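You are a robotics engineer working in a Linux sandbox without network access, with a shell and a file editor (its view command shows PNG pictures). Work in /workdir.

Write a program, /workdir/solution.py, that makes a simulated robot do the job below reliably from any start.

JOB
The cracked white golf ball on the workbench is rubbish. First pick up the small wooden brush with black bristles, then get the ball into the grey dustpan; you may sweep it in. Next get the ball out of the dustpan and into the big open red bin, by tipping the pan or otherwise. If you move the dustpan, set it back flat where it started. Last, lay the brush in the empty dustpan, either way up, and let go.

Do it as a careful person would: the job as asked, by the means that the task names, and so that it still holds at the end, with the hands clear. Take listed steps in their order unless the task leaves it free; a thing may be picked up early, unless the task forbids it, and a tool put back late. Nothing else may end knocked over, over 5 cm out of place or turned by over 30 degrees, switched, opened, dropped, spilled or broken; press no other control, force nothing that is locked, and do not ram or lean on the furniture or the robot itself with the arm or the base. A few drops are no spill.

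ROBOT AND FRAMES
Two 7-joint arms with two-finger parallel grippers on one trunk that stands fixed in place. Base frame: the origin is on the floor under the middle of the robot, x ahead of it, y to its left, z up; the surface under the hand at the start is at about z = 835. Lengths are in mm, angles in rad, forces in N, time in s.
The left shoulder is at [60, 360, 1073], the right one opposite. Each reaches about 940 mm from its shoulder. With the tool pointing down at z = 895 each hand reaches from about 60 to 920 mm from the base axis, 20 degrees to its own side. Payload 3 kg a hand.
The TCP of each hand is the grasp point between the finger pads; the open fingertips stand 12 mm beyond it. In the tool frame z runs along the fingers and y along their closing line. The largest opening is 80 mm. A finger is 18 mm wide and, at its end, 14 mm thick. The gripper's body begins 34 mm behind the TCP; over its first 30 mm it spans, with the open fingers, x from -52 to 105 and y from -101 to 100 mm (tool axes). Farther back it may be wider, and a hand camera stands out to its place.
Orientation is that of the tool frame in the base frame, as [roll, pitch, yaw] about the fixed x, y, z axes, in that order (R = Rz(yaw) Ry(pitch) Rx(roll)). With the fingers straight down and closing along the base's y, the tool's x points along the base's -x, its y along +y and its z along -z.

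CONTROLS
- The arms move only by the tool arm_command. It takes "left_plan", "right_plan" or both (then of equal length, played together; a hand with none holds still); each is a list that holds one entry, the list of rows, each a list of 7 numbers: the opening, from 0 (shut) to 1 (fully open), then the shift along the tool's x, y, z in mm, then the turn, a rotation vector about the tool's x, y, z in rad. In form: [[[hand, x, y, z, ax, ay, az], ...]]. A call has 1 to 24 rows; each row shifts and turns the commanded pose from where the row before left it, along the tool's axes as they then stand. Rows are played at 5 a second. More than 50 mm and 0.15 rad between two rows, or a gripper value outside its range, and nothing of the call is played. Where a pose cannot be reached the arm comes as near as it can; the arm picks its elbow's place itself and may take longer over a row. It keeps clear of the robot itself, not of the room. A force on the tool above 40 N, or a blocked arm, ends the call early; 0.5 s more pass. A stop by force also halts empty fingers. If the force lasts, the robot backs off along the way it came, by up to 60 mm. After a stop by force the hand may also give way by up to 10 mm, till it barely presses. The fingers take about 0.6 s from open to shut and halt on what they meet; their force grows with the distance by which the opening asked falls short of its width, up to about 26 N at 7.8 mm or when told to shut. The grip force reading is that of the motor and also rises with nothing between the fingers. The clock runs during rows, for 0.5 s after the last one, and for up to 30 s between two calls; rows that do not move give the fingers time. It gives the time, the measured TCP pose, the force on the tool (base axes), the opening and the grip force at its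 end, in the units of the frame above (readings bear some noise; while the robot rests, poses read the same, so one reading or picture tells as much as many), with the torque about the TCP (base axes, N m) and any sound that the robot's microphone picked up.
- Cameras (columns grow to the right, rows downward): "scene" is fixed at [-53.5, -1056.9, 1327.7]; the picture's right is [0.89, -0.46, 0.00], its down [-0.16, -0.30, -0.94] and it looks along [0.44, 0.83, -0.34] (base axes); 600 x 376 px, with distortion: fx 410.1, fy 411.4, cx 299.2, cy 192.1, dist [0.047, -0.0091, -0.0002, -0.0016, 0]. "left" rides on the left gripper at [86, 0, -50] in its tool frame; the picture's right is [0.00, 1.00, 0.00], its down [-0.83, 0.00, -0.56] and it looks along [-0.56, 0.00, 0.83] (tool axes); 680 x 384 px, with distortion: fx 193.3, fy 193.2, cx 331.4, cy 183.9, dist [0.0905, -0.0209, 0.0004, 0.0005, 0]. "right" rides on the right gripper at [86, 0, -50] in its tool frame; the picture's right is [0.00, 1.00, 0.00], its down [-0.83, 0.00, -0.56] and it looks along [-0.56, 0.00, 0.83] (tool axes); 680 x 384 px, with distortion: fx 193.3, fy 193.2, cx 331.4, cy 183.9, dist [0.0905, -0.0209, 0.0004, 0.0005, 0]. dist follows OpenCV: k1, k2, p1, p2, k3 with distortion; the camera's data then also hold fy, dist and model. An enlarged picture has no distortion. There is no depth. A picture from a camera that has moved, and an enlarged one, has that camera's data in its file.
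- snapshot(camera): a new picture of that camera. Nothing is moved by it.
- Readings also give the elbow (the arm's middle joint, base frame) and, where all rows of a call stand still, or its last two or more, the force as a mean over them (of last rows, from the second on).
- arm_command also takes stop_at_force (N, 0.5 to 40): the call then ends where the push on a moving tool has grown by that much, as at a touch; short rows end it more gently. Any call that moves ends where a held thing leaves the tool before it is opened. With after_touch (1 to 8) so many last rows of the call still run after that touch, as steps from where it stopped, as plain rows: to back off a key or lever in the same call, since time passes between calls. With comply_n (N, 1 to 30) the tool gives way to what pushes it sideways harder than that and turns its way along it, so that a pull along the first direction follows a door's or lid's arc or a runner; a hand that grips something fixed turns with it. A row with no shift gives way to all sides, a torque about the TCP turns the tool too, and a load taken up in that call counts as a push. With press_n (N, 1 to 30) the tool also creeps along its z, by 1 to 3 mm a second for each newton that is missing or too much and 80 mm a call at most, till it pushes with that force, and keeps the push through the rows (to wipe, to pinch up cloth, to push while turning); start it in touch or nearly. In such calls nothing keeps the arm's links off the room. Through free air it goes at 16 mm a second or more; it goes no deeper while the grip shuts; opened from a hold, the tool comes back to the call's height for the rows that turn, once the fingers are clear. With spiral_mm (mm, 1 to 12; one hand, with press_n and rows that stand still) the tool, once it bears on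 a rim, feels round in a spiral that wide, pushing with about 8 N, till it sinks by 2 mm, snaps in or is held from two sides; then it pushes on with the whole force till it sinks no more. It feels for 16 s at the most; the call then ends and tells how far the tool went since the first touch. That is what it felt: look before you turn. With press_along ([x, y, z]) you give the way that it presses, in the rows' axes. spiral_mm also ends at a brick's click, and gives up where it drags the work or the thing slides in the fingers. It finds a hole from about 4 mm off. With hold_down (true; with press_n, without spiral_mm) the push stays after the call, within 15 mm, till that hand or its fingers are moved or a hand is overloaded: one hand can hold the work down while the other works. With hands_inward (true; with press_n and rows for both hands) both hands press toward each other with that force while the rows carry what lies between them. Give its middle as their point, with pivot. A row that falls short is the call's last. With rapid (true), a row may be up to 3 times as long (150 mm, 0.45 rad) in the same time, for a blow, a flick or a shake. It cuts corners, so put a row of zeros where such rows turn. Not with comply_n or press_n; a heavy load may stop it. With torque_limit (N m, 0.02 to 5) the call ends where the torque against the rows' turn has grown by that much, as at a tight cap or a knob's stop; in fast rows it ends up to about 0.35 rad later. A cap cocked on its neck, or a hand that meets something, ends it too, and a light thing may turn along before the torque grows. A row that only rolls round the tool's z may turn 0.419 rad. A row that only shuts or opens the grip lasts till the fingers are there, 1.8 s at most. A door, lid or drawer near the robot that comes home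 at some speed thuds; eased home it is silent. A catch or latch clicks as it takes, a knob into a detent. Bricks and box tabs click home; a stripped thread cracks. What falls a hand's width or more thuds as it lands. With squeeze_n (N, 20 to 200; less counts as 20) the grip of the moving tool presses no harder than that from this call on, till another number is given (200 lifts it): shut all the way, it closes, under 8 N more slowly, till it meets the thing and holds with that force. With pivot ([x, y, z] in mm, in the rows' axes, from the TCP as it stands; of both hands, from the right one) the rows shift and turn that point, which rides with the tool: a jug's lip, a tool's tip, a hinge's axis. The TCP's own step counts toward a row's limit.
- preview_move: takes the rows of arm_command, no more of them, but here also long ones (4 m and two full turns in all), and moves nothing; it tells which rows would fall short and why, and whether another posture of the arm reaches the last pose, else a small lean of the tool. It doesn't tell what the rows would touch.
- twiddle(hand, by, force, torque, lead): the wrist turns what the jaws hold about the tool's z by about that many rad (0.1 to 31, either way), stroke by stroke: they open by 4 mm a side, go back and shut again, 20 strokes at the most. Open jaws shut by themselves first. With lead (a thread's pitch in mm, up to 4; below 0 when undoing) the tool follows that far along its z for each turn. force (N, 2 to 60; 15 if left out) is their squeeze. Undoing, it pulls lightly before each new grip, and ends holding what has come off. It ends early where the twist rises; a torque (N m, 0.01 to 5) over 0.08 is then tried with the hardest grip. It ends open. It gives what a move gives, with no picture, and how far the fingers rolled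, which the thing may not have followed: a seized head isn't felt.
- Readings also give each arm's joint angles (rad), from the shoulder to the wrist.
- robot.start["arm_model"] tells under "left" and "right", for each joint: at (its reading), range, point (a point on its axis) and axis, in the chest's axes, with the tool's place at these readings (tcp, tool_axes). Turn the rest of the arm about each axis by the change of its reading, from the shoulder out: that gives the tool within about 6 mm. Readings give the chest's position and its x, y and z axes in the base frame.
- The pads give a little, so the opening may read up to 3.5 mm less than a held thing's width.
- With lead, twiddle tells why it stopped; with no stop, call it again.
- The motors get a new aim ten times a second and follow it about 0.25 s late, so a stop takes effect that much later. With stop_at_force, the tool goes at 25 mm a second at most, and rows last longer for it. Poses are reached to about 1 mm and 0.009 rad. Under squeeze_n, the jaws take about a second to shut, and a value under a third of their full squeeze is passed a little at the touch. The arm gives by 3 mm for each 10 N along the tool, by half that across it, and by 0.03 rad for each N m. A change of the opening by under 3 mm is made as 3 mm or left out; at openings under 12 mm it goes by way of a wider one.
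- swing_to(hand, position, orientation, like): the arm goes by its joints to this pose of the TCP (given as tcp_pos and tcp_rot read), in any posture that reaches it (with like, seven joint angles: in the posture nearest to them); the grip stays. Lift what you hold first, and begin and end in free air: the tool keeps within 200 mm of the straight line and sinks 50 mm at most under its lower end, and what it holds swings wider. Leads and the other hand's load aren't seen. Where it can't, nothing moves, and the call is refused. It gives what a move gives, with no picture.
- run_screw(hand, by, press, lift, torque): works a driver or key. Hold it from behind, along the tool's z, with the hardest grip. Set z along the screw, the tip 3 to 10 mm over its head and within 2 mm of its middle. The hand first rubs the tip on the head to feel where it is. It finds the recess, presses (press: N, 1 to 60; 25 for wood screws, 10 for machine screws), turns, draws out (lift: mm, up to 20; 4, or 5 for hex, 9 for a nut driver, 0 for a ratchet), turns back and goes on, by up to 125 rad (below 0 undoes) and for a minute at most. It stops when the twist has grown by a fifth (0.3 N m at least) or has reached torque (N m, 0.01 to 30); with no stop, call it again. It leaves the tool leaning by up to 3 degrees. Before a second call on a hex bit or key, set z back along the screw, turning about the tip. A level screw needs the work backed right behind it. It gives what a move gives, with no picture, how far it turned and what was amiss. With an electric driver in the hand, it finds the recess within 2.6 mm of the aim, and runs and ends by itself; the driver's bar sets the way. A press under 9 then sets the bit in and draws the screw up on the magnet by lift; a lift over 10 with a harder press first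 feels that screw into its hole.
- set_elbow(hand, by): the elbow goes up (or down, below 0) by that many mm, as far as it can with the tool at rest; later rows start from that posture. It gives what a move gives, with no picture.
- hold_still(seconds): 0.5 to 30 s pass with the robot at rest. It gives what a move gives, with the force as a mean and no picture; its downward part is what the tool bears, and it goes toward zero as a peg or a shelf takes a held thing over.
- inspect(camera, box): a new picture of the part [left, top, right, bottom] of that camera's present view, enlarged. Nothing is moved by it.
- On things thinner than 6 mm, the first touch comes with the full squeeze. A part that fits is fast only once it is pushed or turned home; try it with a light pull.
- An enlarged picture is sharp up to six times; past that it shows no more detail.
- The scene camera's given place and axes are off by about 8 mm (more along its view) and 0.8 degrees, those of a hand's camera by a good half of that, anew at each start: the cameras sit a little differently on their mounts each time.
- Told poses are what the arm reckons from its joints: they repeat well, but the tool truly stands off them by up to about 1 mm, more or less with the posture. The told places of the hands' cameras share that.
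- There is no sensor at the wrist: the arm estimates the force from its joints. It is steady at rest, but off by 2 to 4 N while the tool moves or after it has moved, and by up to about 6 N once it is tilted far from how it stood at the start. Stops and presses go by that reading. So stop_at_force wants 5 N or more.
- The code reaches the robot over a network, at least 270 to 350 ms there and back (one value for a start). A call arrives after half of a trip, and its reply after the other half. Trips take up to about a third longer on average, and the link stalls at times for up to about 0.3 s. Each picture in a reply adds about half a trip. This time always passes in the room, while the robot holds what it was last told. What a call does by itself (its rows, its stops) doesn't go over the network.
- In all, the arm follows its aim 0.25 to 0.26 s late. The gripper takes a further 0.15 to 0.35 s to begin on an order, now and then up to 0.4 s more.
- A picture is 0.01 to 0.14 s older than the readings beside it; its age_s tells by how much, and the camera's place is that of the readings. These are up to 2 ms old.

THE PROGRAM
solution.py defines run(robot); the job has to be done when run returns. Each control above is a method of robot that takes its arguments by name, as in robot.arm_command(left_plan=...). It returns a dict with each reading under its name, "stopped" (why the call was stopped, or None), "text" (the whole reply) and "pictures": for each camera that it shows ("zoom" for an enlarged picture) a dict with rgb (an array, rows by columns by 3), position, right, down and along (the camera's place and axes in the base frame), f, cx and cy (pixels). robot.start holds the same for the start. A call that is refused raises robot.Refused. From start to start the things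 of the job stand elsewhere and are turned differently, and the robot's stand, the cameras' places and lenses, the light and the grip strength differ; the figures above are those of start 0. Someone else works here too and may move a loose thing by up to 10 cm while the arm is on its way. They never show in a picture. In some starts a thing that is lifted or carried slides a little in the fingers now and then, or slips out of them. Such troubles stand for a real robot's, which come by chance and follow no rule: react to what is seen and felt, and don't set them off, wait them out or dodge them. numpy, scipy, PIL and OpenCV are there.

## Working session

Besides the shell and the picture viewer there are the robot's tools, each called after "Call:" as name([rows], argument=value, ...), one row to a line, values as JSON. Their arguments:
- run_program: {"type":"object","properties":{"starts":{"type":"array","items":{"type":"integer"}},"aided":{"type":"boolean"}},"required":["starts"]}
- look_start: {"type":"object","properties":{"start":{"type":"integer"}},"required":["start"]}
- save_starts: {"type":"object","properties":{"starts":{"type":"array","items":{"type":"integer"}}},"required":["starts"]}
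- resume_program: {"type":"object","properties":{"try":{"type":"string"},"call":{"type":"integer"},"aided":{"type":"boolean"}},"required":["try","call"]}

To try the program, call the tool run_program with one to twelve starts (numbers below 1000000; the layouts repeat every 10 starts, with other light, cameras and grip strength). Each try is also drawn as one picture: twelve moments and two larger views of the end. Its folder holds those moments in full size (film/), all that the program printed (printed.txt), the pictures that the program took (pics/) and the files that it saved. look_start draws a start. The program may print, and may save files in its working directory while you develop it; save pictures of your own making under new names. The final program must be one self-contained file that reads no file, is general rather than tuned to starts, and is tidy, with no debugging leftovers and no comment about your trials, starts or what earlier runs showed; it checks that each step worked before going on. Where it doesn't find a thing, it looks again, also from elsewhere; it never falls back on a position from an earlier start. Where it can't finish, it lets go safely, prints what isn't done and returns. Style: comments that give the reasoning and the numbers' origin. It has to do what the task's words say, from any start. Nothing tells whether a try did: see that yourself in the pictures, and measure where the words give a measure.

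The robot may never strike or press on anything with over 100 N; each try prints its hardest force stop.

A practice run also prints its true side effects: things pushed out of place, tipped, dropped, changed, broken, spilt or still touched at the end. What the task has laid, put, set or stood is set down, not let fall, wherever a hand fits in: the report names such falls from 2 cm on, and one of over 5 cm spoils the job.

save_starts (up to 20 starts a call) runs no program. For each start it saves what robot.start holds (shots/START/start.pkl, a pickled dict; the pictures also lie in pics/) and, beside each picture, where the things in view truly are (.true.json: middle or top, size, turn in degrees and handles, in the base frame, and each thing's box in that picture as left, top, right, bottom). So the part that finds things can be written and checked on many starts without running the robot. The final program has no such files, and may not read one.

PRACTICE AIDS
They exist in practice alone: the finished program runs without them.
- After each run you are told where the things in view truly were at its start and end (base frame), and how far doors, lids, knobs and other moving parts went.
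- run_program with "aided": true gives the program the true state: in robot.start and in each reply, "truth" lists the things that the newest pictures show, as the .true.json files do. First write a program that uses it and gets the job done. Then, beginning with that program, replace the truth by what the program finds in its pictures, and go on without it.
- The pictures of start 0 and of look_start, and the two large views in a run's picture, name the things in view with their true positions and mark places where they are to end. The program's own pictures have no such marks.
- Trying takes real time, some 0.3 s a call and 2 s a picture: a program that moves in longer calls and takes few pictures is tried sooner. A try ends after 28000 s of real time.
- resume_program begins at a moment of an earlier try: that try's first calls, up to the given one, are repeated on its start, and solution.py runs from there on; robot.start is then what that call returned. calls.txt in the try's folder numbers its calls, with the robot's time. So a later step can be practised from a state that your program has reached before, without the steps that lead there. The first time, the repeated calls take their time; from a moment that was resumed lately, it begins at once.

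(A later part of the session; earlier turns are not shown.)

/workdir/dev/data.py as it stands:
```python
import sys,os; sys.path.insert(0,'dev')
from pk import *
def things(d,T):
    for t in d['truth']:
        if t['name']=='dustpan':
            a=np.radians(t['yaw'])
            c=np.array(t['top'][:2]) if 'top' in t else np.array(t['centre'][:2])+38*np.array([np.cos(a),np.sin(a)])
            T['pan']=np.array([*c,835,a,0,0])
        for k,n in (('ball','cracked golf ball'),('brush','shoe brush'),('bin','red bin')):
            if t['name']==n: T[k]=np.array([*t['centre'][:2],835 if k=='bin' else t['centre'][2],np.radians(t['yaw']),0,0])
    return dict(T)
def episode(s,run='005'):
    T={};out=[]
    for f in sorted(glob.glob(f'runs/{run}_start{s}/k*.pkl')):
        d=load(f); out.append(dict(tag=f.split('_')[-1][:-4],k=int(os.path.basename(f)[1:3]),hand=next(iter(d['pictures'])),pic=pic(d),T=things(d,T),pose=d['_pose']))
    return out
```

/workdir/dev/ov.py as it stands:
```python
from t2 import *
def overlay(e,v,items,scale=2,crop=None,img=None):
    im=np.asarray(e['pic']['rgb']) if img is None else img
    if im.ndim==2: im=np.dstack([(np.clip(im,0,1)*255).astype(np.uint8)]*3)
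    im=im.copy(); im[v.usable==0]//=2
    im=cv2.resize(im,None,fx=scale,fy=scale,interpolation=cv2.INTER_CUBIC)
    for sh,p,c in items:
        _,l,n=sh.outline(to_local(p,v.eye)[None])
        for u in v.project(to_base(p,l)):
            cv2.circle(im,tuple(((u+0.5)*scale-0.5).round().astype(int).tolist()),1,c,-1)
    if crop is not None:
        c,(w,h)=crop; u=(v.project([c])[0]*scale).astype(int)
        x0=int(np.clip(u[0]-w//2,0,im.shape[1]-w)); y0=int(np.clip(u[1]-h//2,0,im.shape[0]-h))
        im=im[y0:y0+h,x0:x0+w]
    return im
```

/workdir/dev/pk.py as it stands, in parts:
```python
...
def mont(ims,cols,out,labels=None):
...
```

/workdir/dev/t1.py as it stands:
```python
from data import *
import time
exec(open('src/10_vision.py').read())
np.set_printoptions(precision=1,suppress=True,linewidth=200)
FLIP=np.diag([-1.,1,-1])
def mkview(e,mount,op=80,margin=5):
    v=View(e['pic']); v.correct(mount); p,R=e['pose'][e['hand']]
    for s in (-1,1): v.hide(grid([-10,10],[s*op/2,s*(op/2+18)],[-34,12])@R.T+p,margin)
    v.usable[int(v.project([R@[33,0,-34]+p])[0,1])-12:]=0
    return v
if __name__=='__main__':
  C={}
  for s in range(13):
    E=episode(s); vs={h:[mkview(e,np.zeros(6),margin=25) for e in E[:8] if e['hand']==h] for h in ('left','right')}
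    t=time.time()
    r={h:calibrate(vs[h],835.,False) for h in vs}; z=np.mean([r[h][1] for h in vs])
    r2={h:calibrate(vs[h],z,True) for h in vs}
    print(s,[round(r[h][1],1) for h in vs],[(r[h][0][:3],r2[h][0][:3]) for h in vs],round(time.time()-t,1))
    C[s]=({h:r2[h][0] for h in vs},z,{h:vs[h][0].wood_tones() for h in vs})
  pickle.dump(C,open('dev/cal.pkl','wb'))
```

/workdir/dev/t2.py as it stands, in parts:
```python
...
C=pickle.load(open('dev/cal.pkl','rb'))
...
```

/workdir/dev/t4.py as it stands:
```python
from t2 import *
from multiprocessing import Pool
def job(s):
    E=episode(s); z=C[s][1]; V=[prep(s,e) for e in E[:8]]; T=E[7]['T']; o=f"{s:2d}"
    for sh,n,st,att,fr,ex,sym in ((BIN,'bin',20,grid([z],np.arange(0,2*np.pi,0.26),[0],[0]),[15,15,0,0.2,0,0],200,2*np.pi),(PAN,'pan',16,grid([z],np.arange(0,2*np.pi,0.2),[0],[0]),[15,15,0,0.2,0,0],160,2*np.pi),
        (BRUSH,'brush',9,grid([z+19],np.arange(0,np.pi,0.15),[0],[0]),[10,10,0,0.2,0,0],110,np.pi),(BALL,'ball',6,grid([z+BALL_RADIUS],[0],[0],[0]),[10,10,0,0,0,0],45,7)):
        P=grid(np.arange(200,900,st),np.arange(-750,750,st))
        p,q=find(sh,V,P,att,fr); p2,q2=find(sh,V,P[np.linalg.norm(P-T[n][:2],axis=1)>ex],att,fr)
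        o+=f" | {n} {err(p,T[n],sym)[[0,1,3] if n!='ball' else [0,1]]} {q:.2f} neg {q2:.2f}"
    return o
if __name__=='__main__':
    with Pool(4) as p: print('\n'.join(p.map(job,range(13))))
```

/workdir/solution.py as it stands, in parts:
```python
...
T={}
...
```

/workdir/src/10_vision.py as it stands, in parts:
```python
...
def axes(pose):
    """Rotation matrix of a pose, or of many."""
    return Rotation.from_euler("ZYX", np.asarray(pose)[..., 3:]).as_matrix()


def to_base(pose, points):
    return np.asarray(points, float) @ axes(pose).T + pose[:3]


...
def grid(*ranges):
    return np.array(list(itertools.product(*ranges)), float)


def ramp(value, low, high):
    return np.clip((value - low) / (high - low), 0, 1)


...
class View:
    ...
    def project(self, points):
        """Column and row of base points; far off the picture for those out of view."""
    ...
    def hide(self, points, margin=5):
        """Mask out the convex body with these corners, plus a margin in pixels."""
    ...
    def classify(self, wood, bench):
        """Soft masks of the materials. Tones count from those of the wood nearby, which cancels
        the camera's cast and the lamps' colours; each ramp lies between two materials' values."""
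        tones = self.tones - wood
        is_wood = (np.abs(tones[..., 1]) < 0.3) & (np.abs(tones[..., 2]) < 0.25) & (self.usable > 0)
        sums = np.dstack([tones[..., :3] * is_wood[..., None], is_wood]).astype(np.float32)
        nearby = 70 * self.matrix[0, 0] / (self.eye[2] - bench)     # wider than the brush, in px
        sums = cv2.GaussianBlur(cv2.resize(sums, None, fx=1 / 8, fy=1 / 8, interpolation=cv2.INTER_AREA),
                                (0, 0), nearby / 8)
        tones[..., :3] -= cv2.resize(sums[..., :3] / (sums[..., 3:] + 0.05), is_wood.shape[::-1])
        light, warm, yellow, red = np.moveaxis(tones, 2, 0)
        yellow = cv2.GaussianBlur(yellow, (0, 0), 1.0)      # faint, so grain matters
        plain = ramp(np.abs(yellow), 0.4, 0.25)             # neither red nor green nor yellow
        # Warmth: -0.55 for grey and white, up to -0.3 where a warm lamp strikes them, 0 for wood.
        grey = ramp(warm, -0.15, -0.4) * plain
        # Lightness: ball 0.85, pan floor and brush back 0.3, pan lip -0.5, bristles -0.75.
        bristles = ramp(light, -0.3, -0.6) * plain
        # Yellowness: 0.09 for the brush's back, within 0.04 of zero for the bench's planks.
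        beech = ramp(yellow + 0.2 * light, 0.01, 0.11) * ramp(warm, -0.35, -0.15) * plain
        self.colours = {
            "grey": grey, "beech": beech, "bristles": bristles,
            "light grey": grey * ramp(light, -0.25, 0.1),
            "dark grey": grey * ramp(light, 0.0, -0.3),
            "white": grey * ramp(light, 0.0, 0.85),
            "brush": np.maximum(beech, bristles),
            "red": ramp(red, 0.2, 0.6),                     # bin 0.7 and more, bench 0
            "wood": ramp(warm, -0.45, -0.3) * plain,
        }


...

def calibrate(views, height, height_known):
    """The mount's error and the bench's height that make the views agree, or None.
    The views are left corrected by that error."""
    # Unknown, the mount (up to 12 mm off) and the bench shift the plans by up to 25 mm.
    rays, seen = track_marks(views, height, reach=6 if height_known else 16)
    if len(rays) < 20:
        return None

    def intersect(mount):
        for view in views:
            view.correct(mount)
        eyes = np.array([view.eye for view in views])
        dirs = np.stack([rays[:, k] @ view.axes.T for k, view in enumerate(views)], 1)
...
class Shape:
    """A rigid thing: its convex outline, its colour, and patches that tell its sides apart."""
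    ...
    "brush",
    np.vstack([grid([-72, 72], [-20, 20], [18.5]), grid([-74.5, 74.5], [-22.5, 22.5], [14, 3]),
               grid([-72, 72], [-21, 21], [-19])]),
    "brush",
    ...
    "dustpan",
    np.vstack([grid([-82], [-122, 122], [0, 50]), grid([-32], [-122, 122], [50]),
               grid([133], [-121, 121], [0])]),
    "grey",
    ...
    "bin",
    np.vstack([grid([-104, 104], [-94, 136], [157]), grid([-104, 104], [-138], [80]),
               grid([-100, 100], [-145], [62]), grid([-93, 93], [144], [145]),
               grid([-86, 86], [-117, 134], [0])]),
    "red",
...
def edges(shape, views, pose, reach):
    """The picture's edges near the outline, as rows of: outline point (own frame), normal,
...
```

```bash
cd /workdir; sed -i 's/^    d=p-t; /    if p is None: return np.full(6,99.)\n    d=p-t; /' dev/t2.py; time OMP_NUM_THREADS=1 python dev/t5.py
```

```text
ball@ball1         med [-0.4 -0.3 17. ] d 1.2 0.9 0.9 0.3 0.9 1.0 0.9 1.0 1.1 0.4 1.9 0.6 1.2 | yaw max 79.0 | q 87 89 85 88 91 92 87 88 82 88 86 92 82
ball@ball2         med [-0.1 -0.1 17. ] d 0.9 1.3 0.9 0.9 0.5 1.7 0.6 1.3 1.1 0.7 1.9 0.4 1.0 | yaw max 79.0 | q 84 88 76 88 82 86 81 79 70 79 79 87 74
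ball@ballat1       med [ 0.2  0.1 17. ] d 1.0 1.2 0.6 1.5 0.2 1.6 0.4 1.4 1.2 1.3 1.9 0.5 1.0 | yaw max 79.0 | q 67 72 56 66 77 70 54 57 62 78 58 69 59
ball@ballfree1     med [ 6.5 -0.4 34. ] d 17.0 7.0 5.3 6.5 10.6 2.0 4.8 7.3 111.9 1.1 10.5 6.8 5.7 | yaw max 88.0 | q 18 15 16 17 21 69 15 25 6 38 13 19 18
ball@ballpan1      med [-0.   0.3 34. ] d 1.4 1.1 0.3 0.3 0.7 1.3 0.7 1.8 3.8 0.3 1.7 0.9 0.8 | yaw max 88.0 | q 56 51 42 58 51 73 52 50 23 54 53 55 43
ball@ballpan2      med [-0.1 -0.1 34. ] d 1.1 1.3 0.4 0.3 0.9 1.1 0.8 1.5 5.3 0.5 1.2 0.5 1.0 | yaw max 88.0 | q 71 70 69 69 68 82 68 69 42 80 70 67 66
ball@ballpan3      med [-0.  0. 34.] d 1.1 1.3 0.4 0.1 0.7 1.6 0.5 1.8 2.7 0.2 1.3 0.7 0.7 | yaw max 88.0 | q 55 52 42 56 51 74 53 51 36 54 52 52 41
ball@binball1      med [0. 0. 0.] d 1.1 1.5 1.5 1.2 1.3 1.5 1.4 1.3 0.0 0.2 1.5 0.2 1.3 | yaw max 81.0 | q 63 65 63 77 40 51 69 81 0 62 62 47 46
ball@binball2      med [-0.3  0.1 13. ] d 1.0 0.6 1.8 0.1 1.7 0.2 2.2 1.7 3.4 1.0 2.8 0.5 2.2 | yaw max 81.0 | q 38 56 31 77 45 67 38 53 96 43 56 33 41
ball@binfree1      med [2. 0. 0.] d 3.2 0.7 0.8 1.8 3.7 2.2 2.0 2.0 0.0 1.5 3.1 2.9 2.2 | yaw max 81.0 | q 68 53 58 54 63 47 55 63 0 63 59 41 49
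bin@binball1       med [-3.9  0.6  0.7] d 3.9 3.2 3.6 1.4 4.9 2.6 4.0 2.1 5.4 4.0 6.3 4.6 5.3 | yaw max 1.9 | q 77 72 75 68 65 60 77 69 72 71 65 74 63
bin@binball2       med [0.4 2.4 0.3] d 2.2 3.4 3.8 3.9 3.6 4.2 2.0 2.3 2.0 2.3 5.1 2.0 2.8 | yaw max 0.7 | q 76 76 76 75 97 73 74 91 64 89 72 78 75
bin@binheld1       med [-2.8  0.2  0.4] d 3.1 2.5 3.0 1.0 3.4 0.7 3.1 1.3 4.9 2.6 4.8 2.5 3.7 | yaw max 1.0 | q 89 79 81 80 79 79 78 76 81 80 78 80 78
bin@binheld2       med [-5.3  0.9 -0.2] d 6.0 2.6 6.4 2.5 4.1 6.3 8.2 2.2 5.5 6.9 9.3 4.2 8.2 | yaw max 1.2 | q 64 68 66 60 72 62 65 67 62 76 66 71 59
bin@binin1         med [ 4. -3.  0.] d 5.0 5.0 5.0 5.0 5.0 5.0 5.0 5.0 5.0 5.0 5.0 5.0 5.0 | yaw max 0.0 | q 0 0 0 0 0 0 0 0 0 0 0 0 0
bin@binin2         med [ 4. -3.  0.] d 5.0 5.0 5.0 5.0 5.0 5.0 5.0 5.0 5.0 5.0 5.0 5.0 5.0 | yaw max 0.0 | q 0 0 0 0 0 0 0 0 0 0 0 0 0
bin@binin3         med [ 4. -3.  0.] d 5.0 5.0 5.0 5.0 5.0 5.0 5.0 5.0 5.0 5.0 5.0 5.0 5.0 | yaw max 0.0 | q 0 0 0 0 0 0 0 0 0 0 0 0 0
brush@brush1       med [0.  1.3 0.1] d 1.7 1.5 2.8 1.7 1.4 0.6 0.0 0.6 1.3 2.7 1.2 1.0 2.4 | yaw max 0.6 | q 85 85 86 86 82 79 86 87 84 92 87 80 87
brush@brush2       med [1.  0.9 0.2] d 1.5 1.6 2.5 2.4 1.3 0.3 10.2 0.6 1.5 2.9 2.3 0.7 5.2 | yaw max 0.8 | q 83 80 77 84 83 81 94 89 82 79 80 72 53
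brush@brushat1     med [1.5 0.1 0.3] d 1.9 4.9 3.5 125.0 5.8 0.2 67.2 3.6 2.8 19.0 6.3 6.4 7.0 | yaw max 55.9 | q 55 42 33 35 49 47 71 55 53 11 36 9 69
brush@brushfree1   med [-0.7  4.5 -0. ] d 3.1 2.7 4.2 3.8 4.4 3.4 77.6 140.0 5.1 115.9 5.6 7.0 140.0 | yaw max 99.0 | q 50 42 37 44 50 37 15 0 47 14 37 43 0
pan@ballheldpan1   med [-0.8  0.3  0.3] d 1.5 0.5 2.2 1.2 1.1 1.2 0.6 0.6 2.4 0.5 3.0 0.9 1.7 | yaw max 0.8 | q 95 80 96 94 98 89 89 98 76 85 83 86 92
pan@ballpan1       med [-1.   0.4  0.1] d 1.6 1.0 2.1 1.8 1.4 1.7 1.0 0.9 3.0 1.2 2.9 1.0 2.2 | yaw max 1.2 | q 93 82 92 96 97 62 85 97 81 84 82 91 88
pan@ballpan2       med [-1.2  0.1  0. ] d 2.2 1.3 1.9 1.3 1.7 0.4 0.8 0.1 2.1 1.1 2.9 1.1 2.2 | yaw max 0.4 | q 96 97 96 96 97 87 97 96 96 86 97 96 97
pan@ballpan3       med [-1.3  0.3  0.1] d 1.5 1.3 2.2 1.4 1.4 1.7 1.6 0.8 2.2 0.8 2.8 1.3 2.0 | yaw max 1.4 | q 93 83 94 97 97 88 85 96 71 82 85 90 86
pan@brushfree1     med [-1.1 -0.1  0.2] d 1.3 1.1 1.7 0.4 2.6 1.2 1.7 1.2 3.1 5.9 1.1 0.8 2.1 | yaw max 0.6 | q 83 85 83 83 84 63 92 94 73 82 80 88 94
pan@brushpan1      med [ 0.5 -3.   0. ] d 3.0 3.1 5.0 3.0 3.0 2.2 1.0 5.0 3.5 5.0 3.0 5.0 5.0 | yaw max 0.4 | q 91 82 0 91 92 41 88 0 86 0 69 0 0
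real	0m13.032s
user	0m23.754s
sys	0m0.595s
```

```bash
cd /workdir; cat >> dev/ov.py <<'EOF'
def pick(E,tag,n=0): return [e for e in E if e['tag']==tag][n]
def prep2(s,e):
    held={'ballheldpan':41,'binheld':41,'binin':41,'brushpan':46,'binfree':60,'brushheld':46}.get(e['tag'],80)
    m,z,w=C[s]; v=mkview(e,m[e['hand']],held); p,Q=e['pose'][e['hand']]
    if held==41: v.hide(BALL.corners*1.15+p)
    v.classify(w[e['hand']],z); return v
EOF
cat > dev/t3.py <<'EOF'
from ov import *
ims=[];lab=[]
for s,tag,n,col in ((10,'binheld',0,'red'),(10,'binheld',1,'red'),(0,'ballfree',0,'white'),(2,'brushfree',0,'brush')):
    E=episode(s); e=pick(E,tag,n); v=prep2(s,e); T=e['T']
    it=[(sh,T[n],(0,255,0)) for sh,n in ((BRUSH,'brush'),(BALL,'ball'),(PAN,'pan'),(BIN,'bin')) if n in T]
    ims.append(overlay(e,v,it,1));lab.append(f"{s} {e['tag']}")
    ims.append(overlay(e,v,it,1,img=v.colours[col]));lab.append(f"{s} {e['tag']}")
mont(ims,2,'v/a.png',lab)
EOF
python dev/t3.py
```

```text
(no output)
```

View /workdir/v/a.png

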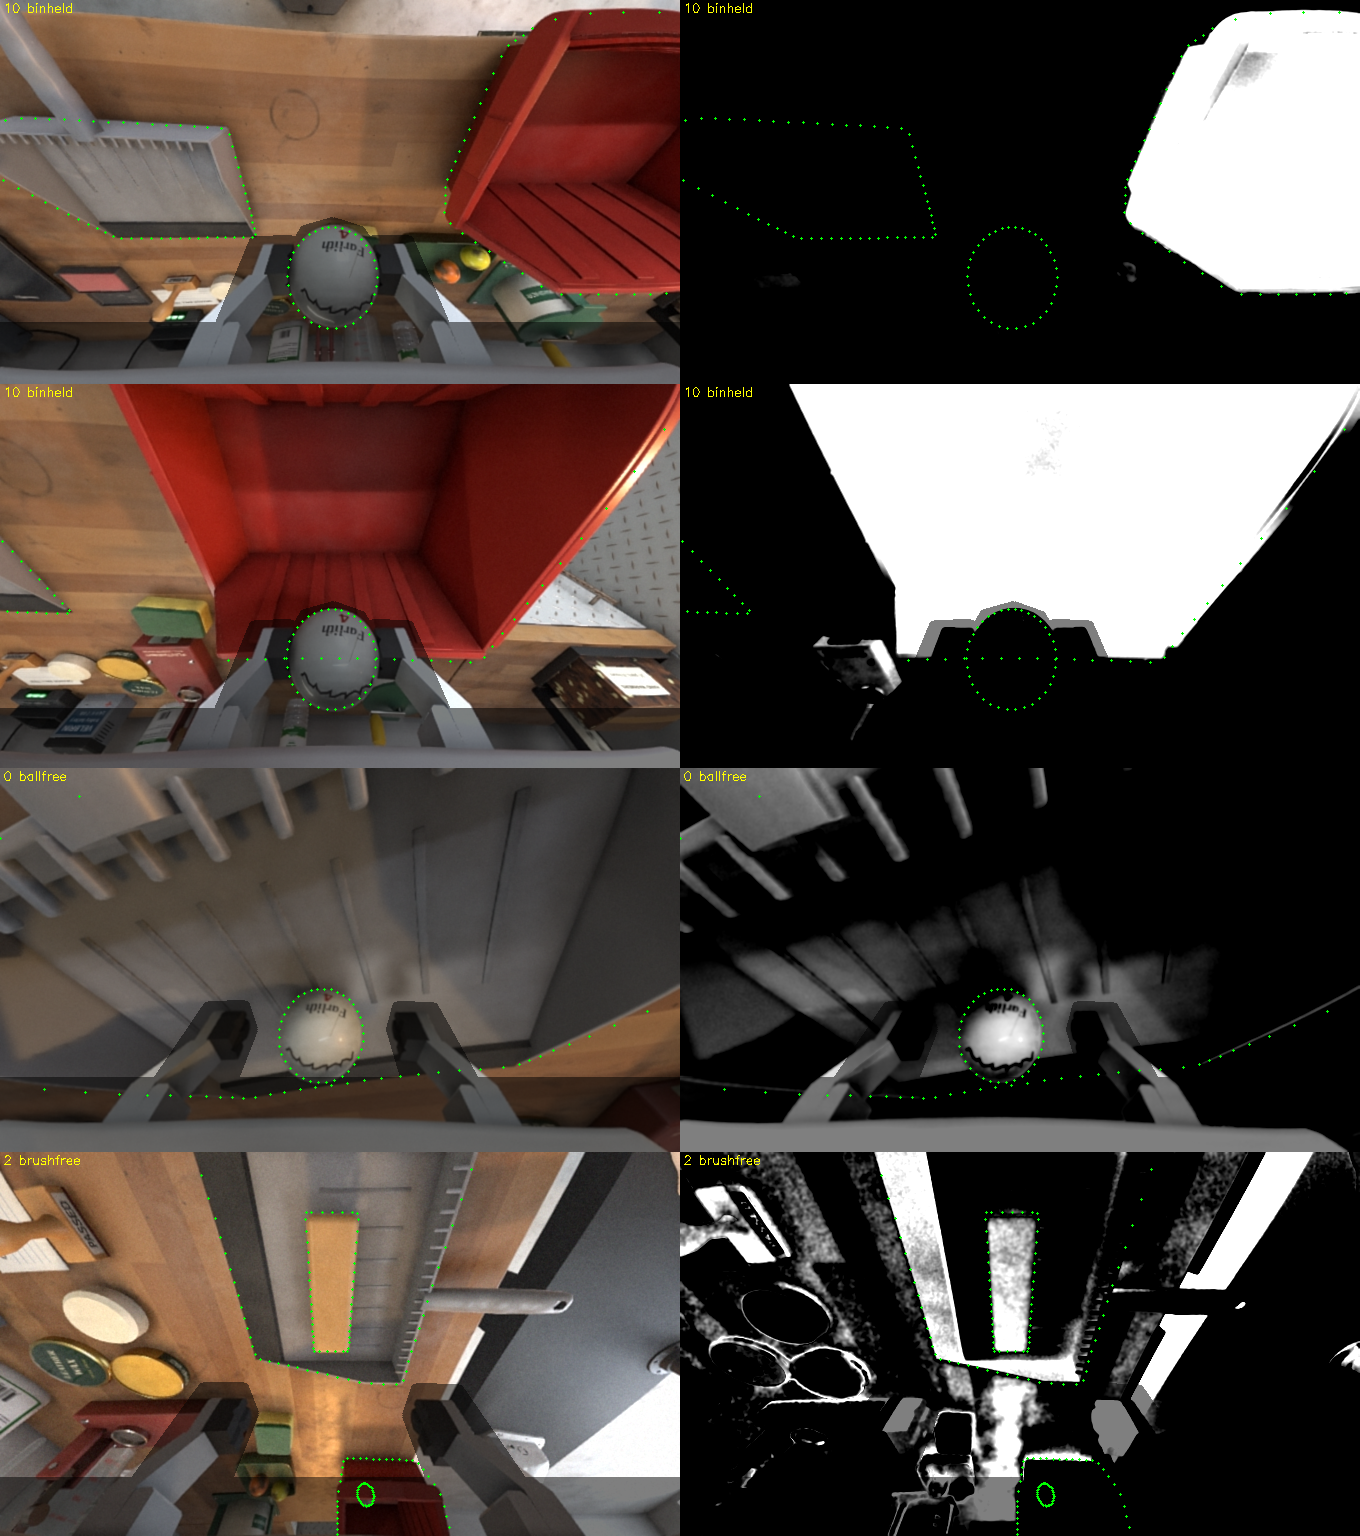

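```bash
cd /workdir; cat > dev/t6.py <<'EOF'
from ov import *
# fit model sizes with the true poses
def mkbin(p):
    w,h,yk,yb,wf,yf,zf,wl,yl,zl,w2,y2,z2,w0,y0,y1=p
    return Shape("bin",np.vstack([grid([-w,w],[yk,yb],[h]),grid([-wf,wf],[yf],[zf]),grid([-wl,wl],[yl],[zl]),grid([-w2,w2],[y2],[z2]),grid([-w0,w0],[y0,y1],[0])]),"red",BIN.patches,16,solid=lambda p: not (abs(p[0]) < w-6 and p[1] < 0 and p[2] > 150))
def mkbrush(p):
    l1,w1,h1,l2,w2,h2,h3,l3,w3=p
    return Shape("brush",np.vstack([grid([-l1,l1],[-w1,w1],[h1]),grid([-l2,l2],[-w2,w2],[h2,h3]),grid([-l3,l3],[-w3,w3],[-19])]),"brush",BRUSH.patches,9)
def mkpan(p):
    xb,w,h,xk,xl,wl,xb0,w0=p
    return Shape("pan",np.vstack([grid([xb,xk],[-w,w],[h]),grid([xb0],[-w0,w0],[0]),grid([xl],[-wl,wl],[0])]),"grey",PAN.patches,16)
M={'bin':(mkbin,[104,157,-94,136,104,-138,80,100,-145,62,93,144,145,86,-117,134]),'brush':(mkbrush,[72,20,18.5,74.5,22.5,14,3,72,21]),'pan':(mkpan,[-82,122,50,-32,133,121,-82,122])}
D={k:[] for k in M}
for s in range(13):
    if s==9: continue
    for e in episode(s):
        t=e['tag']
        if e['k']<8 or t in('binheld','binball','ballpan','ball','brush','brushfree'):
            v=prep2(s,e); v.tones=None; v.colours={k:v.colours[k].astype(np.float32) for k in('red','grey','brush')}
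            for k in M:
                if k in e['T'] and not(k=='brush' and (e['k']>8 or e['hand']=='left')) and np.linalg.norm(v.eye-e['T'][k][:3])<560: D[k].append((v,e['T'][k]))
for k,(mk,p0) in M.items():
    p=np.array(p0,float)
    for it in range(2):
        sh=mk(p); F=[]
        for v,T in D[k]:
            f,_=edges(sh,[v],T,6-2*it)
            if len(f): F.append(np.c_[f[:,:3],f[:,3:6]@axes(T),f[:,6:]])
        F=np.vstack(F); n=F[:,3:6]; sup=(F[:,:3]*n).sum(1)+F[:,6]
        # each outline point lies between two corners: express it by them
        Cn=sh.corners; pr=list(itertools.combinations(range(len(Cn)),2)); A=Cn[[a for a,b in pr]];B=Cn[[b for a,b in pr]]
        t=np.clip(np.einsum('npi,pi->np',F[:,None,:3]-A,B-A)/((B-A)**2).sum(1),0,1); d=np.linalg.norm(A+t[...,None]*(B-A)-F[:,None,:3],axis=2); j=d.argmin(1); t=t[np.arange(len(F)),j][:,None]; ia=np.array(pr)[j]
        def res(q):
            c=mk(q).corners; x=c[ia[:,0]]*(1-t)+c[ia[:,1]]*t
            return np.r_[((x*n).sum(1)-sup)/F[:,7],(q-p0)/1.5]
        r0=np.median(np.abs(res(p))); p=least_squares(res,p,loss='cauchy').x
        print(k,len(F),round(r0,2),round(np.median(np.abs(res(p))),2),p)
EOF
time python dev/t6.py
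```

```text
bin 4349 0.91 0.43 [ 102.2  155.8  -93.6  139.   102.1 -137.3   78.9  102.6 -143.3   64.6   92.6  144.7  149.8   83.  -116.5  134. ]
bin 4566 0.49 0.48 [ 102.1  156.1  -93.5  137.7  103.4 -138.    74.9  102.8 -143.4   64.5   29.8  144.9  149.6   82.7 -116.6  134. ]
brush 2175 0.42 0.4 [71.9 19.  18.4 74.  22.7 13.7  3.4 67.6 20.6]
brush 2124 0.45 0.44 [71.2 16.5 19.5 74.4 22.8 13.   7.4 66.  20.7]
pan 6224 0.6 0.36 [-84.  123.2  47.3 -29.9 131.5 122.2 -84.2 120.4]
pan 6215 0.42 0.41 [-84.  123.1  47.3 -29.7 131.5 122.3 -84.2 120.3]
real	0m9.075s
user	0m10.030s
sys	0m2.194s
```

```bash
cd /workdir; python - <<'EOF'
s=open('src/10_vision.py').read()
s=s.replace('''np.vstack([grid([-72, 72], [-20, 20], [18.5]), grid([-74.5, 74.5], [-22.5, 22.5], [14, 3]),
               grid([-72, 72], [-21, 21], [-19])]),''','''np.vstack([grid([-71.5, 71.5], [-19, 19], [18.7]), grid([-74.3, 74.3], [-22.7, 22.7], [13.5, 4]),
               grid([-67, 67], [-20.6, 20.6], [-19])]),''')
s=s.replace('''np.vstack([grid([-82], [-122, 122], [0, 50]), grid([-32], [-122, 122], [50]),
               grid([133], [-121, 121], [0])]),''','''np.vstack([grid([-84, -30], [-123, 123], [47.5]), grid([-84], [-120, 120], [0]),
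               grid([131.5], [-122, 122], [0])]),''')
s=s.replace('''np.vstack([grid([-104, 104], [-94, 136], [157]), grid([-104, 104], [-138], [80]),
               grid([-100, 100], [-145], [62]), grid([-93, 93], [144], [145]),
               grid([-86, 86], [-117, 134], [0])]),''','''np.vstack([grid([-102, 102], [-93.5, 138], [156]), grid([-102.5, 102.5], [-138], [78]),
               grid([-102.5, 102.5], [-143.5], [64]), grid([-92, 92], [145], [149]),
               grid([-83, 83], [-116.5, 134], [0])]),''')
s=s.replace('''        tones[..., :3] -= cv2.resize(sums[..., :3] / (sums[..., 3:] + 0.05), is_wood.shape[::-1])
''','''        share = sums[..., 3:]       # amid other things, as in the pan, the brush is all the "wood"
        local = sums[..., :3] / (share + 1e-3) * ramp(share, 0.3, 0.7)
        tones[..., :3] -= cv2.resize(local, is_wood.shape[::-1])
''')
open('src/10_vision.py','w').write(s)
EOF
time OMP_NUM_THREADS=1 python dev/t5.py | grep -v binin; OMP_NUM_THREADS=1 python dev/t4.py
```

```text
ball@ball1         med [-0.4 -0.2 17. ] d 1.2 0.9 0.9 0.3 0.9 1.0 0.9 1.0 1.1 0.5 1.9 0.6 1.2 | yaw max 79.0 | q 86 89 85 87 91 92 86 87 81 92 84 92 81
ball@ball2         med [-0.1 -0.1 17. ] d 0.9 1.3 0.9 0.9 0.5 1.7 0.6 1.3 1.1 0.7 1.9 0.4 1.0 | yaw max 79.0 | q 87 89 76 92 82 87 81 79 74 81 82 88 74
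ball@ballat1       med [ 0.1  0.1 17. ] d 0.9 1.2 0.6 1.4 0.1 1.5 0.4 1.4 1.2 1.3 1.9 0.4 1.0 | yaw max 79.0 | q 71 72 56 73 76 74 54 56 69 82 61 73 58
ball@ballfree1     med [ 6.2 -0.7 34. ] d 17.1 6.6 5.2 6.0 10.6 2.0 0.8 8.8 133.3 1.1 15.0 6.5 5.3 | yaw max 88.0 | q 20 18 18 23 22 72 22 31 7 41 19 24 16
ball@ballpan1      med [ 0.   0.3 34. ] d 1.3 1.1 0.3 0.4 0.7 1.3 0.7 1.8 3.1 0.3 1.7 0.9 0.8 | yaw max 88.0 | q 56 51 42 57 52 71 52 46 32 52 48 54 39
ball@ballpan2      med [ 0.  -0.1 34. ] d 1.0 1.4 0.4 0.5 0.9 1.1 0.8 1.5 4.7 0.4 1.2 0.5 1.0 | yaw max 88.0 | q 70 70 69 64 69 81 69 69 64 78 68 64 62
ball@ballpan3      med [ 0.   0.1 34. ] d 1.1 1.3 0.4 0.2 0.7 1.6 0.5 1.8 2.7 0.2 1.3 0.7 0.7 | yaw max 88.0 | q 55 50 40 54 51 73 51 49 42 53 49 50 37
ball@binball1      med [0. 0. 0.] d 1.1 1.5 1.5 1.2 1.3 1.5 1.4 1.3 0.0 0.2 1.5 0.2 1.3 | yaw max 81.0 | q 63 65 64 78 40 51 69 79 0 60 63 50 44
ball@binball2      med [-0.5  0.1 13. ] d 1.0 0.7 1.8 0.1 1.8 0.1 2.1 1.7 3.3 1.3 2.8 0.6 1.8 | yaw max 81.0 | q 40 48 34 87 50 72 39 57 96 44 60 34 34
ball@binfree1      med [2. 0. 0.] d 3.2 0.7 0.8 1.8 3.7 2.2 2.0 2.0 0.0 1.5 3.1 2.9 2.2 | yaw max 81.0 | q 68 53 58 54 63 47 55 63 0 63 59 41 50
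bin@binball1       med [ 0.  -0.4  1.1] d 1.0 0.7 2.2 2.9 1.6 1.4 2.3 2.3 2.6 3.0 2.7 1.5 1.7 | yaw max 1.7 | q 80 70 70 71 76 65 72 64 63 80 65 70 68
bin@binball2       med [-0.1  0.4  0.1] d 0.5 1.6 1.0 2.2 0.9 2.3 0.8 0.8 1.8 1.5 2.5 0.8 0.7 | yaw max 0.9 | q 88 90 90 87 98 89 86 91 82 90 87 89 88
bin@binheld1       med [-0.2 -0.2 -0.1] d 1.3 0.4 0.3 2.1 0.9 2.0 1.8 1.1 3.0 0.3 1.6 0.9 0.9 | yaw max 0.8 | q 91 87 87 88 92 85 87 82 90 91 87 85 86
bin@binheld2       med [-0.5  0.3  0.6] d 2.8 1.5 2.9 4.8 0.8 2.3 4.7 2.2 3.5 3.8 5.6 1.4 4.7 | yaw max 2.0 | q 71 70 68 64 71 67 61 68 58 76 62 71 60
brush@brush1       med [-0.1  1.3  0.2] d 1.9 1.4 2.8 1.6 1.4 0.7 0.1 0.5 1.3 2.8 1.3 1.0 2.3 | yaw max 0.6 | q 85 84 88 86 79 82 85 88 85 91 89 82 89
brush@brush2       med [0.4 1.3 0.2] d 1.9 1.4 2.4 1.4 1.1 0.5 10.4 0.5 1.4 2.7 1.3 4.5 2.6 | yaw max 0.6 | q 89 82 73 84 81 81 93 88 81 76 86 66 54
brush@brushat1     med [0.2 1.4 0.4] d 1.5 2.2 2.7 2.4 2.0 0.6 67.1 1.1 1.7 75.4 2.1 24.3 2.5 | yaw max 68.6 | q 62 47 34 41 55 74 77 69 45 24 52 16 66
brush@brushfree1   med [ 0.2  1.9 -0. ] d 0.6 0.5 1.8 1.2 1.9 0.3 118.0 140.0 2.6 118.1 2.3 2.4 140.0 | yaw max 99.0 | q 92 89 93 92 94 85 13 0 92 13 87 72 0
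pan@ballheldpan1   med [ 0.1 -0.2  0.1] d 1.1 1.0 0.6 0.9 0.6 1.1 1.1 2.0 2.1 1.2 1.5 1.1 0.1 | yaw max 0.6 | q 93 96 93 84 96 89 99 93 81 88 95 97 98
pan@ballpan1       med [ 0.4 -0.1  0.1] d 1.1 0.8 0.4 0.9 0.5 1.2 0.8 2.2 2.5 1.8 1.2 1.0 0.4 | yaw max 0.8 | q 92 94 90 88 97 89 96 88 73 84 84 94 93
pan@ballpan2       med [ 0.1 -0.1  0.1] d 1.1 0.6 0.2 0.5 0.1 0.6 1.0 1.8 1.7 1.2 1.3 0.6 0.6 | yaw max 0.5 | q 96 96 95 91 96 87 96 94 87 86 95 95 96
pan@ballpan3       med [ 0.3 -0.   0.1] d 0.9 0.4 0.5 0.9 0.4 1.3 0.2 2.1 1.1 1.6 0.9 0.9 0.3 | yaw max 1.0 | q 93 89 94 90 97 90 95 92 59 85 88 95 91
pan@brushfree1     med [0.2 0.1 0.3] d 0.5 1.5 1.6 1.1 2.3 2.3 0.7 0.2 1.4 6.9 0.4 0.3 1.7 | yaw max 0.6 | q 78 84 78 80 83 52 89 78 69 62 71 87 76
pan@brushpan1      med [ 1.2 -3.   0.2] d 3.0 3.2 5.0 3.3 3.2 3.1 0.4 5.0 3.0 5.0 3.0 5.0 5.0 | yaw max 0.6 | q 84 78 0 89 59 42 84 0 67 0 46 0 0
 0 | bin [ 0.9 -0.1 -0.9] 0.86 neg 0.06 | pan [-1.4 -0.3 -0.2] 0.92 neg 0.23 | brush [ 0.3  0.8 -0.7] 0.75 neg 0.25 | ball [-1.6 -0.3] 0.78 neg 0.26
 1 | bin [ 1.8  0.5 -0. ] 0.88 neg 0.05 | pan [ 0.4 -1.2 -0. ] 0.94 neg 0.26 | brush [ 1.6 -0.6 -0.3] 0.88 neg 0.24 | ball [-0.   0.2] 0.76 neg 0.28
 2 | bin [ 0.6  1.1 -0. ] 0.83 neg 0.05 | pan [-0.7  0.2 -0.1] 0.93 neg 0.25 | brush [ 0.4 -0.7  0.5] 0.82 neg 0.26 | ball [-1.   0.1] 0.72 neg 0.25
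 3 | bin [1.4 0.8 0.1] 0.91 neg 0.11 | pan [-0.3  0.2  0. ] 0.92 neg 0.22 | brush [ 0.4 -0.1  0.3] 0.89 neg 0.19 | ball [-0.7  0.2] 0.74 neg 0.29
 4 | bin [-0.3  1.1 -0.1] 0.85 neg 0.07 | pan [-1.1 -0.  -0.2] 0.92 neg 0.27 | brush [-1.5  0.7 -0.1] 0.82 neg 0.15 | ball [-1.6  0.7] 0.67 neg 0.30
 5 | bin [ 1.4  0.5 -0.2] 0.92 neg 0.05 | pan [-1.5  1.2  0.5] 0.74 neg 0.28 | brush [-0.6  0.7 -0.4] 0.85 neg 0.28 | ball [-1.   0.5] 0.81 neg 0.35
 6 | bin [ 0.8 -0.5  0. ] 0.87 neg 0.05 | pan [-0.6 -0.6 -0.6] 0.78 neg 0.24 | brush [-1.4 -0.1  0. ] 0.74 neg 0.36 | ball [-1.  -0.8] 0.72 neg 0.27
 7 | bin [ 1.7  0.1 -0. ] 0.90 neg 0.14 | pan [ 0.2  0.7 -0.2] 0.84 neg 0.23 | brush [0.3 0.6 0.5] 0.74 neg 0.22 | ball [ 0.4 -0.4] 0.68 neg 0.29
 8 | bin [ 0.2 -2.3  0.3] 0.85 neg 0.13 | pan [-2.   0.3 -0.1] 0.81 neg 0.22 | brush [-0.8 -0.6 -0.1] 0.64 neg 0.19 | ball [-1.8 -1.3] 0.64 neg 0.31
 9 | bin [0.  0.9 0.3] 0.90 neg 0.07 | pan [1.7 0.3 0.9] 0.68 neg 0.21 | brush [ 2.6 -2.2 -0.4] 0.64 neg 0.28 | ball [-1.5 -0.6] 0.44 neg 0.34
10 | bin [-1.   2.   0.2] 0.84 neg 0.06 | pan [-1.7  0.4  0.1] 0.92 neg 0.22 | brush [ 1.   2.1 -0.7] 0.73 neg 0.24 | ball [-2.   1.6] 0.82 neg 0.24
11 | bin [ 0.3 -0.7 -0.1] 0.86 neg 0.05 | pan [-0.5  0.5 -0. ] 0.94 neg 0.24 | brush [ 1.   2.  -0.2] 0.90 neg 0.24 | ball [-1.2  0.3] 0.69 neg 0.25
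12 | bin [-0.2  0.1 -0.1] 0.85 neg 0.06 | pan [-1.3  0.7 -0. ] 0.92 neg 0.23 | brush [ 0.5 -0.5  0.7] 0.83 neg 0.24 | ball [-1.9  0.5] 0.74 neg 0.25
real	0m13.270s
user	0m24.233s
sys	0m0.585s
```

```bash
cd /workdir; cat > dev/t7.py <<'EOF'
from t1 import *
import inspect
src=open('src/10_vision.py').read().replace("def calibrate(views, height, height_known):","def calibrate(views, height, height_known, reach):").replace("reach=6 if height_known else 16","reach")
exec(src)
for s in range(13):
    E=episode(s); vs={h:[mkview(e,np.zeros(6),margin=25) for e in E[:8] if e['hand']==h] for h in ('left','right')}
    z=835.;o=[]
    for known,reach in ((False,16),(False,6),(True,6)):
        r={h:calibrate(vs[h],z,known,reach) for h in vs}; z=np.mean([r[h][1] for h in vs]); o.append(np.array([r[h][1] for h in vs]))
    print(s,*o,round(z,1))
EOF
python dev/t7.py; cat > dev/t3.py <<'EOF'
from ov import *
ims=[];lab=[]
for s,tag,n in ((0,'ballpan',0),(6,'ballpan',1),(2,'brushpan',0),(1,'brushpan',0)):
    E=episode(s); e=pick(E,tag,n); v=prep2(s,e); T=e['T']
    im=overlay(e,v,[],1)
    for x,z,c in ((-60,47,(255,0,0)),(-70,47,(0,255,0)),(85,8,(0,0,255))):
        for u in v.project(to_base(T['pan'],grid([x],np.arange(-120,121,8),[z]))): cv2.circle(im,tuple(u.round().astype(int).tolist()),1,c,-1)
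    ims.append(im);lab.append(f"{s} {e['tag']}")
mont(ims,2,'v/a.png',lab)
EOF
python dev/t3.py
```

```text
0 [835.9 834.1] [835.6 833.9] [835.1 834.4] 834.7
1 [835.2 836.7] [835.2 836.4] [835.6 836. ] 835.8
2 [834.  835.5] [834.1 836. ] [834.4 835.7] 835.0
3 [833.1 834.6] [833.2 833.9] [833.2 833.9] 833.6
4 [834.8 836.3] [834.9 837.2] [835.2 836.2] 835.7
5 [837.1 833.6] [862.6 834.3] [862.2 835.3] 848.7
6 [834.6 836.2] [834.9 836.6] [835.3 836.1] 835.7
7 [834.1 836.5] [834.1 836.5] [834.4 835.8] 835.1
8 [836.  834.5] [835.2 834. ] [833.5 834.2] 833.8
9 [829.4 836.6] [837.4 836.1] [836.9 836.7] 836.8
10 [836.3 836.4] [836.6 836.4] [836.2 836.2] 836.2
11 [834.8 834.6] [834.9 834.1] [834.8 834.4] 834.6
12 [833.3 836.6] [833.1 836.5] [833.6 836.1] 834.9
```

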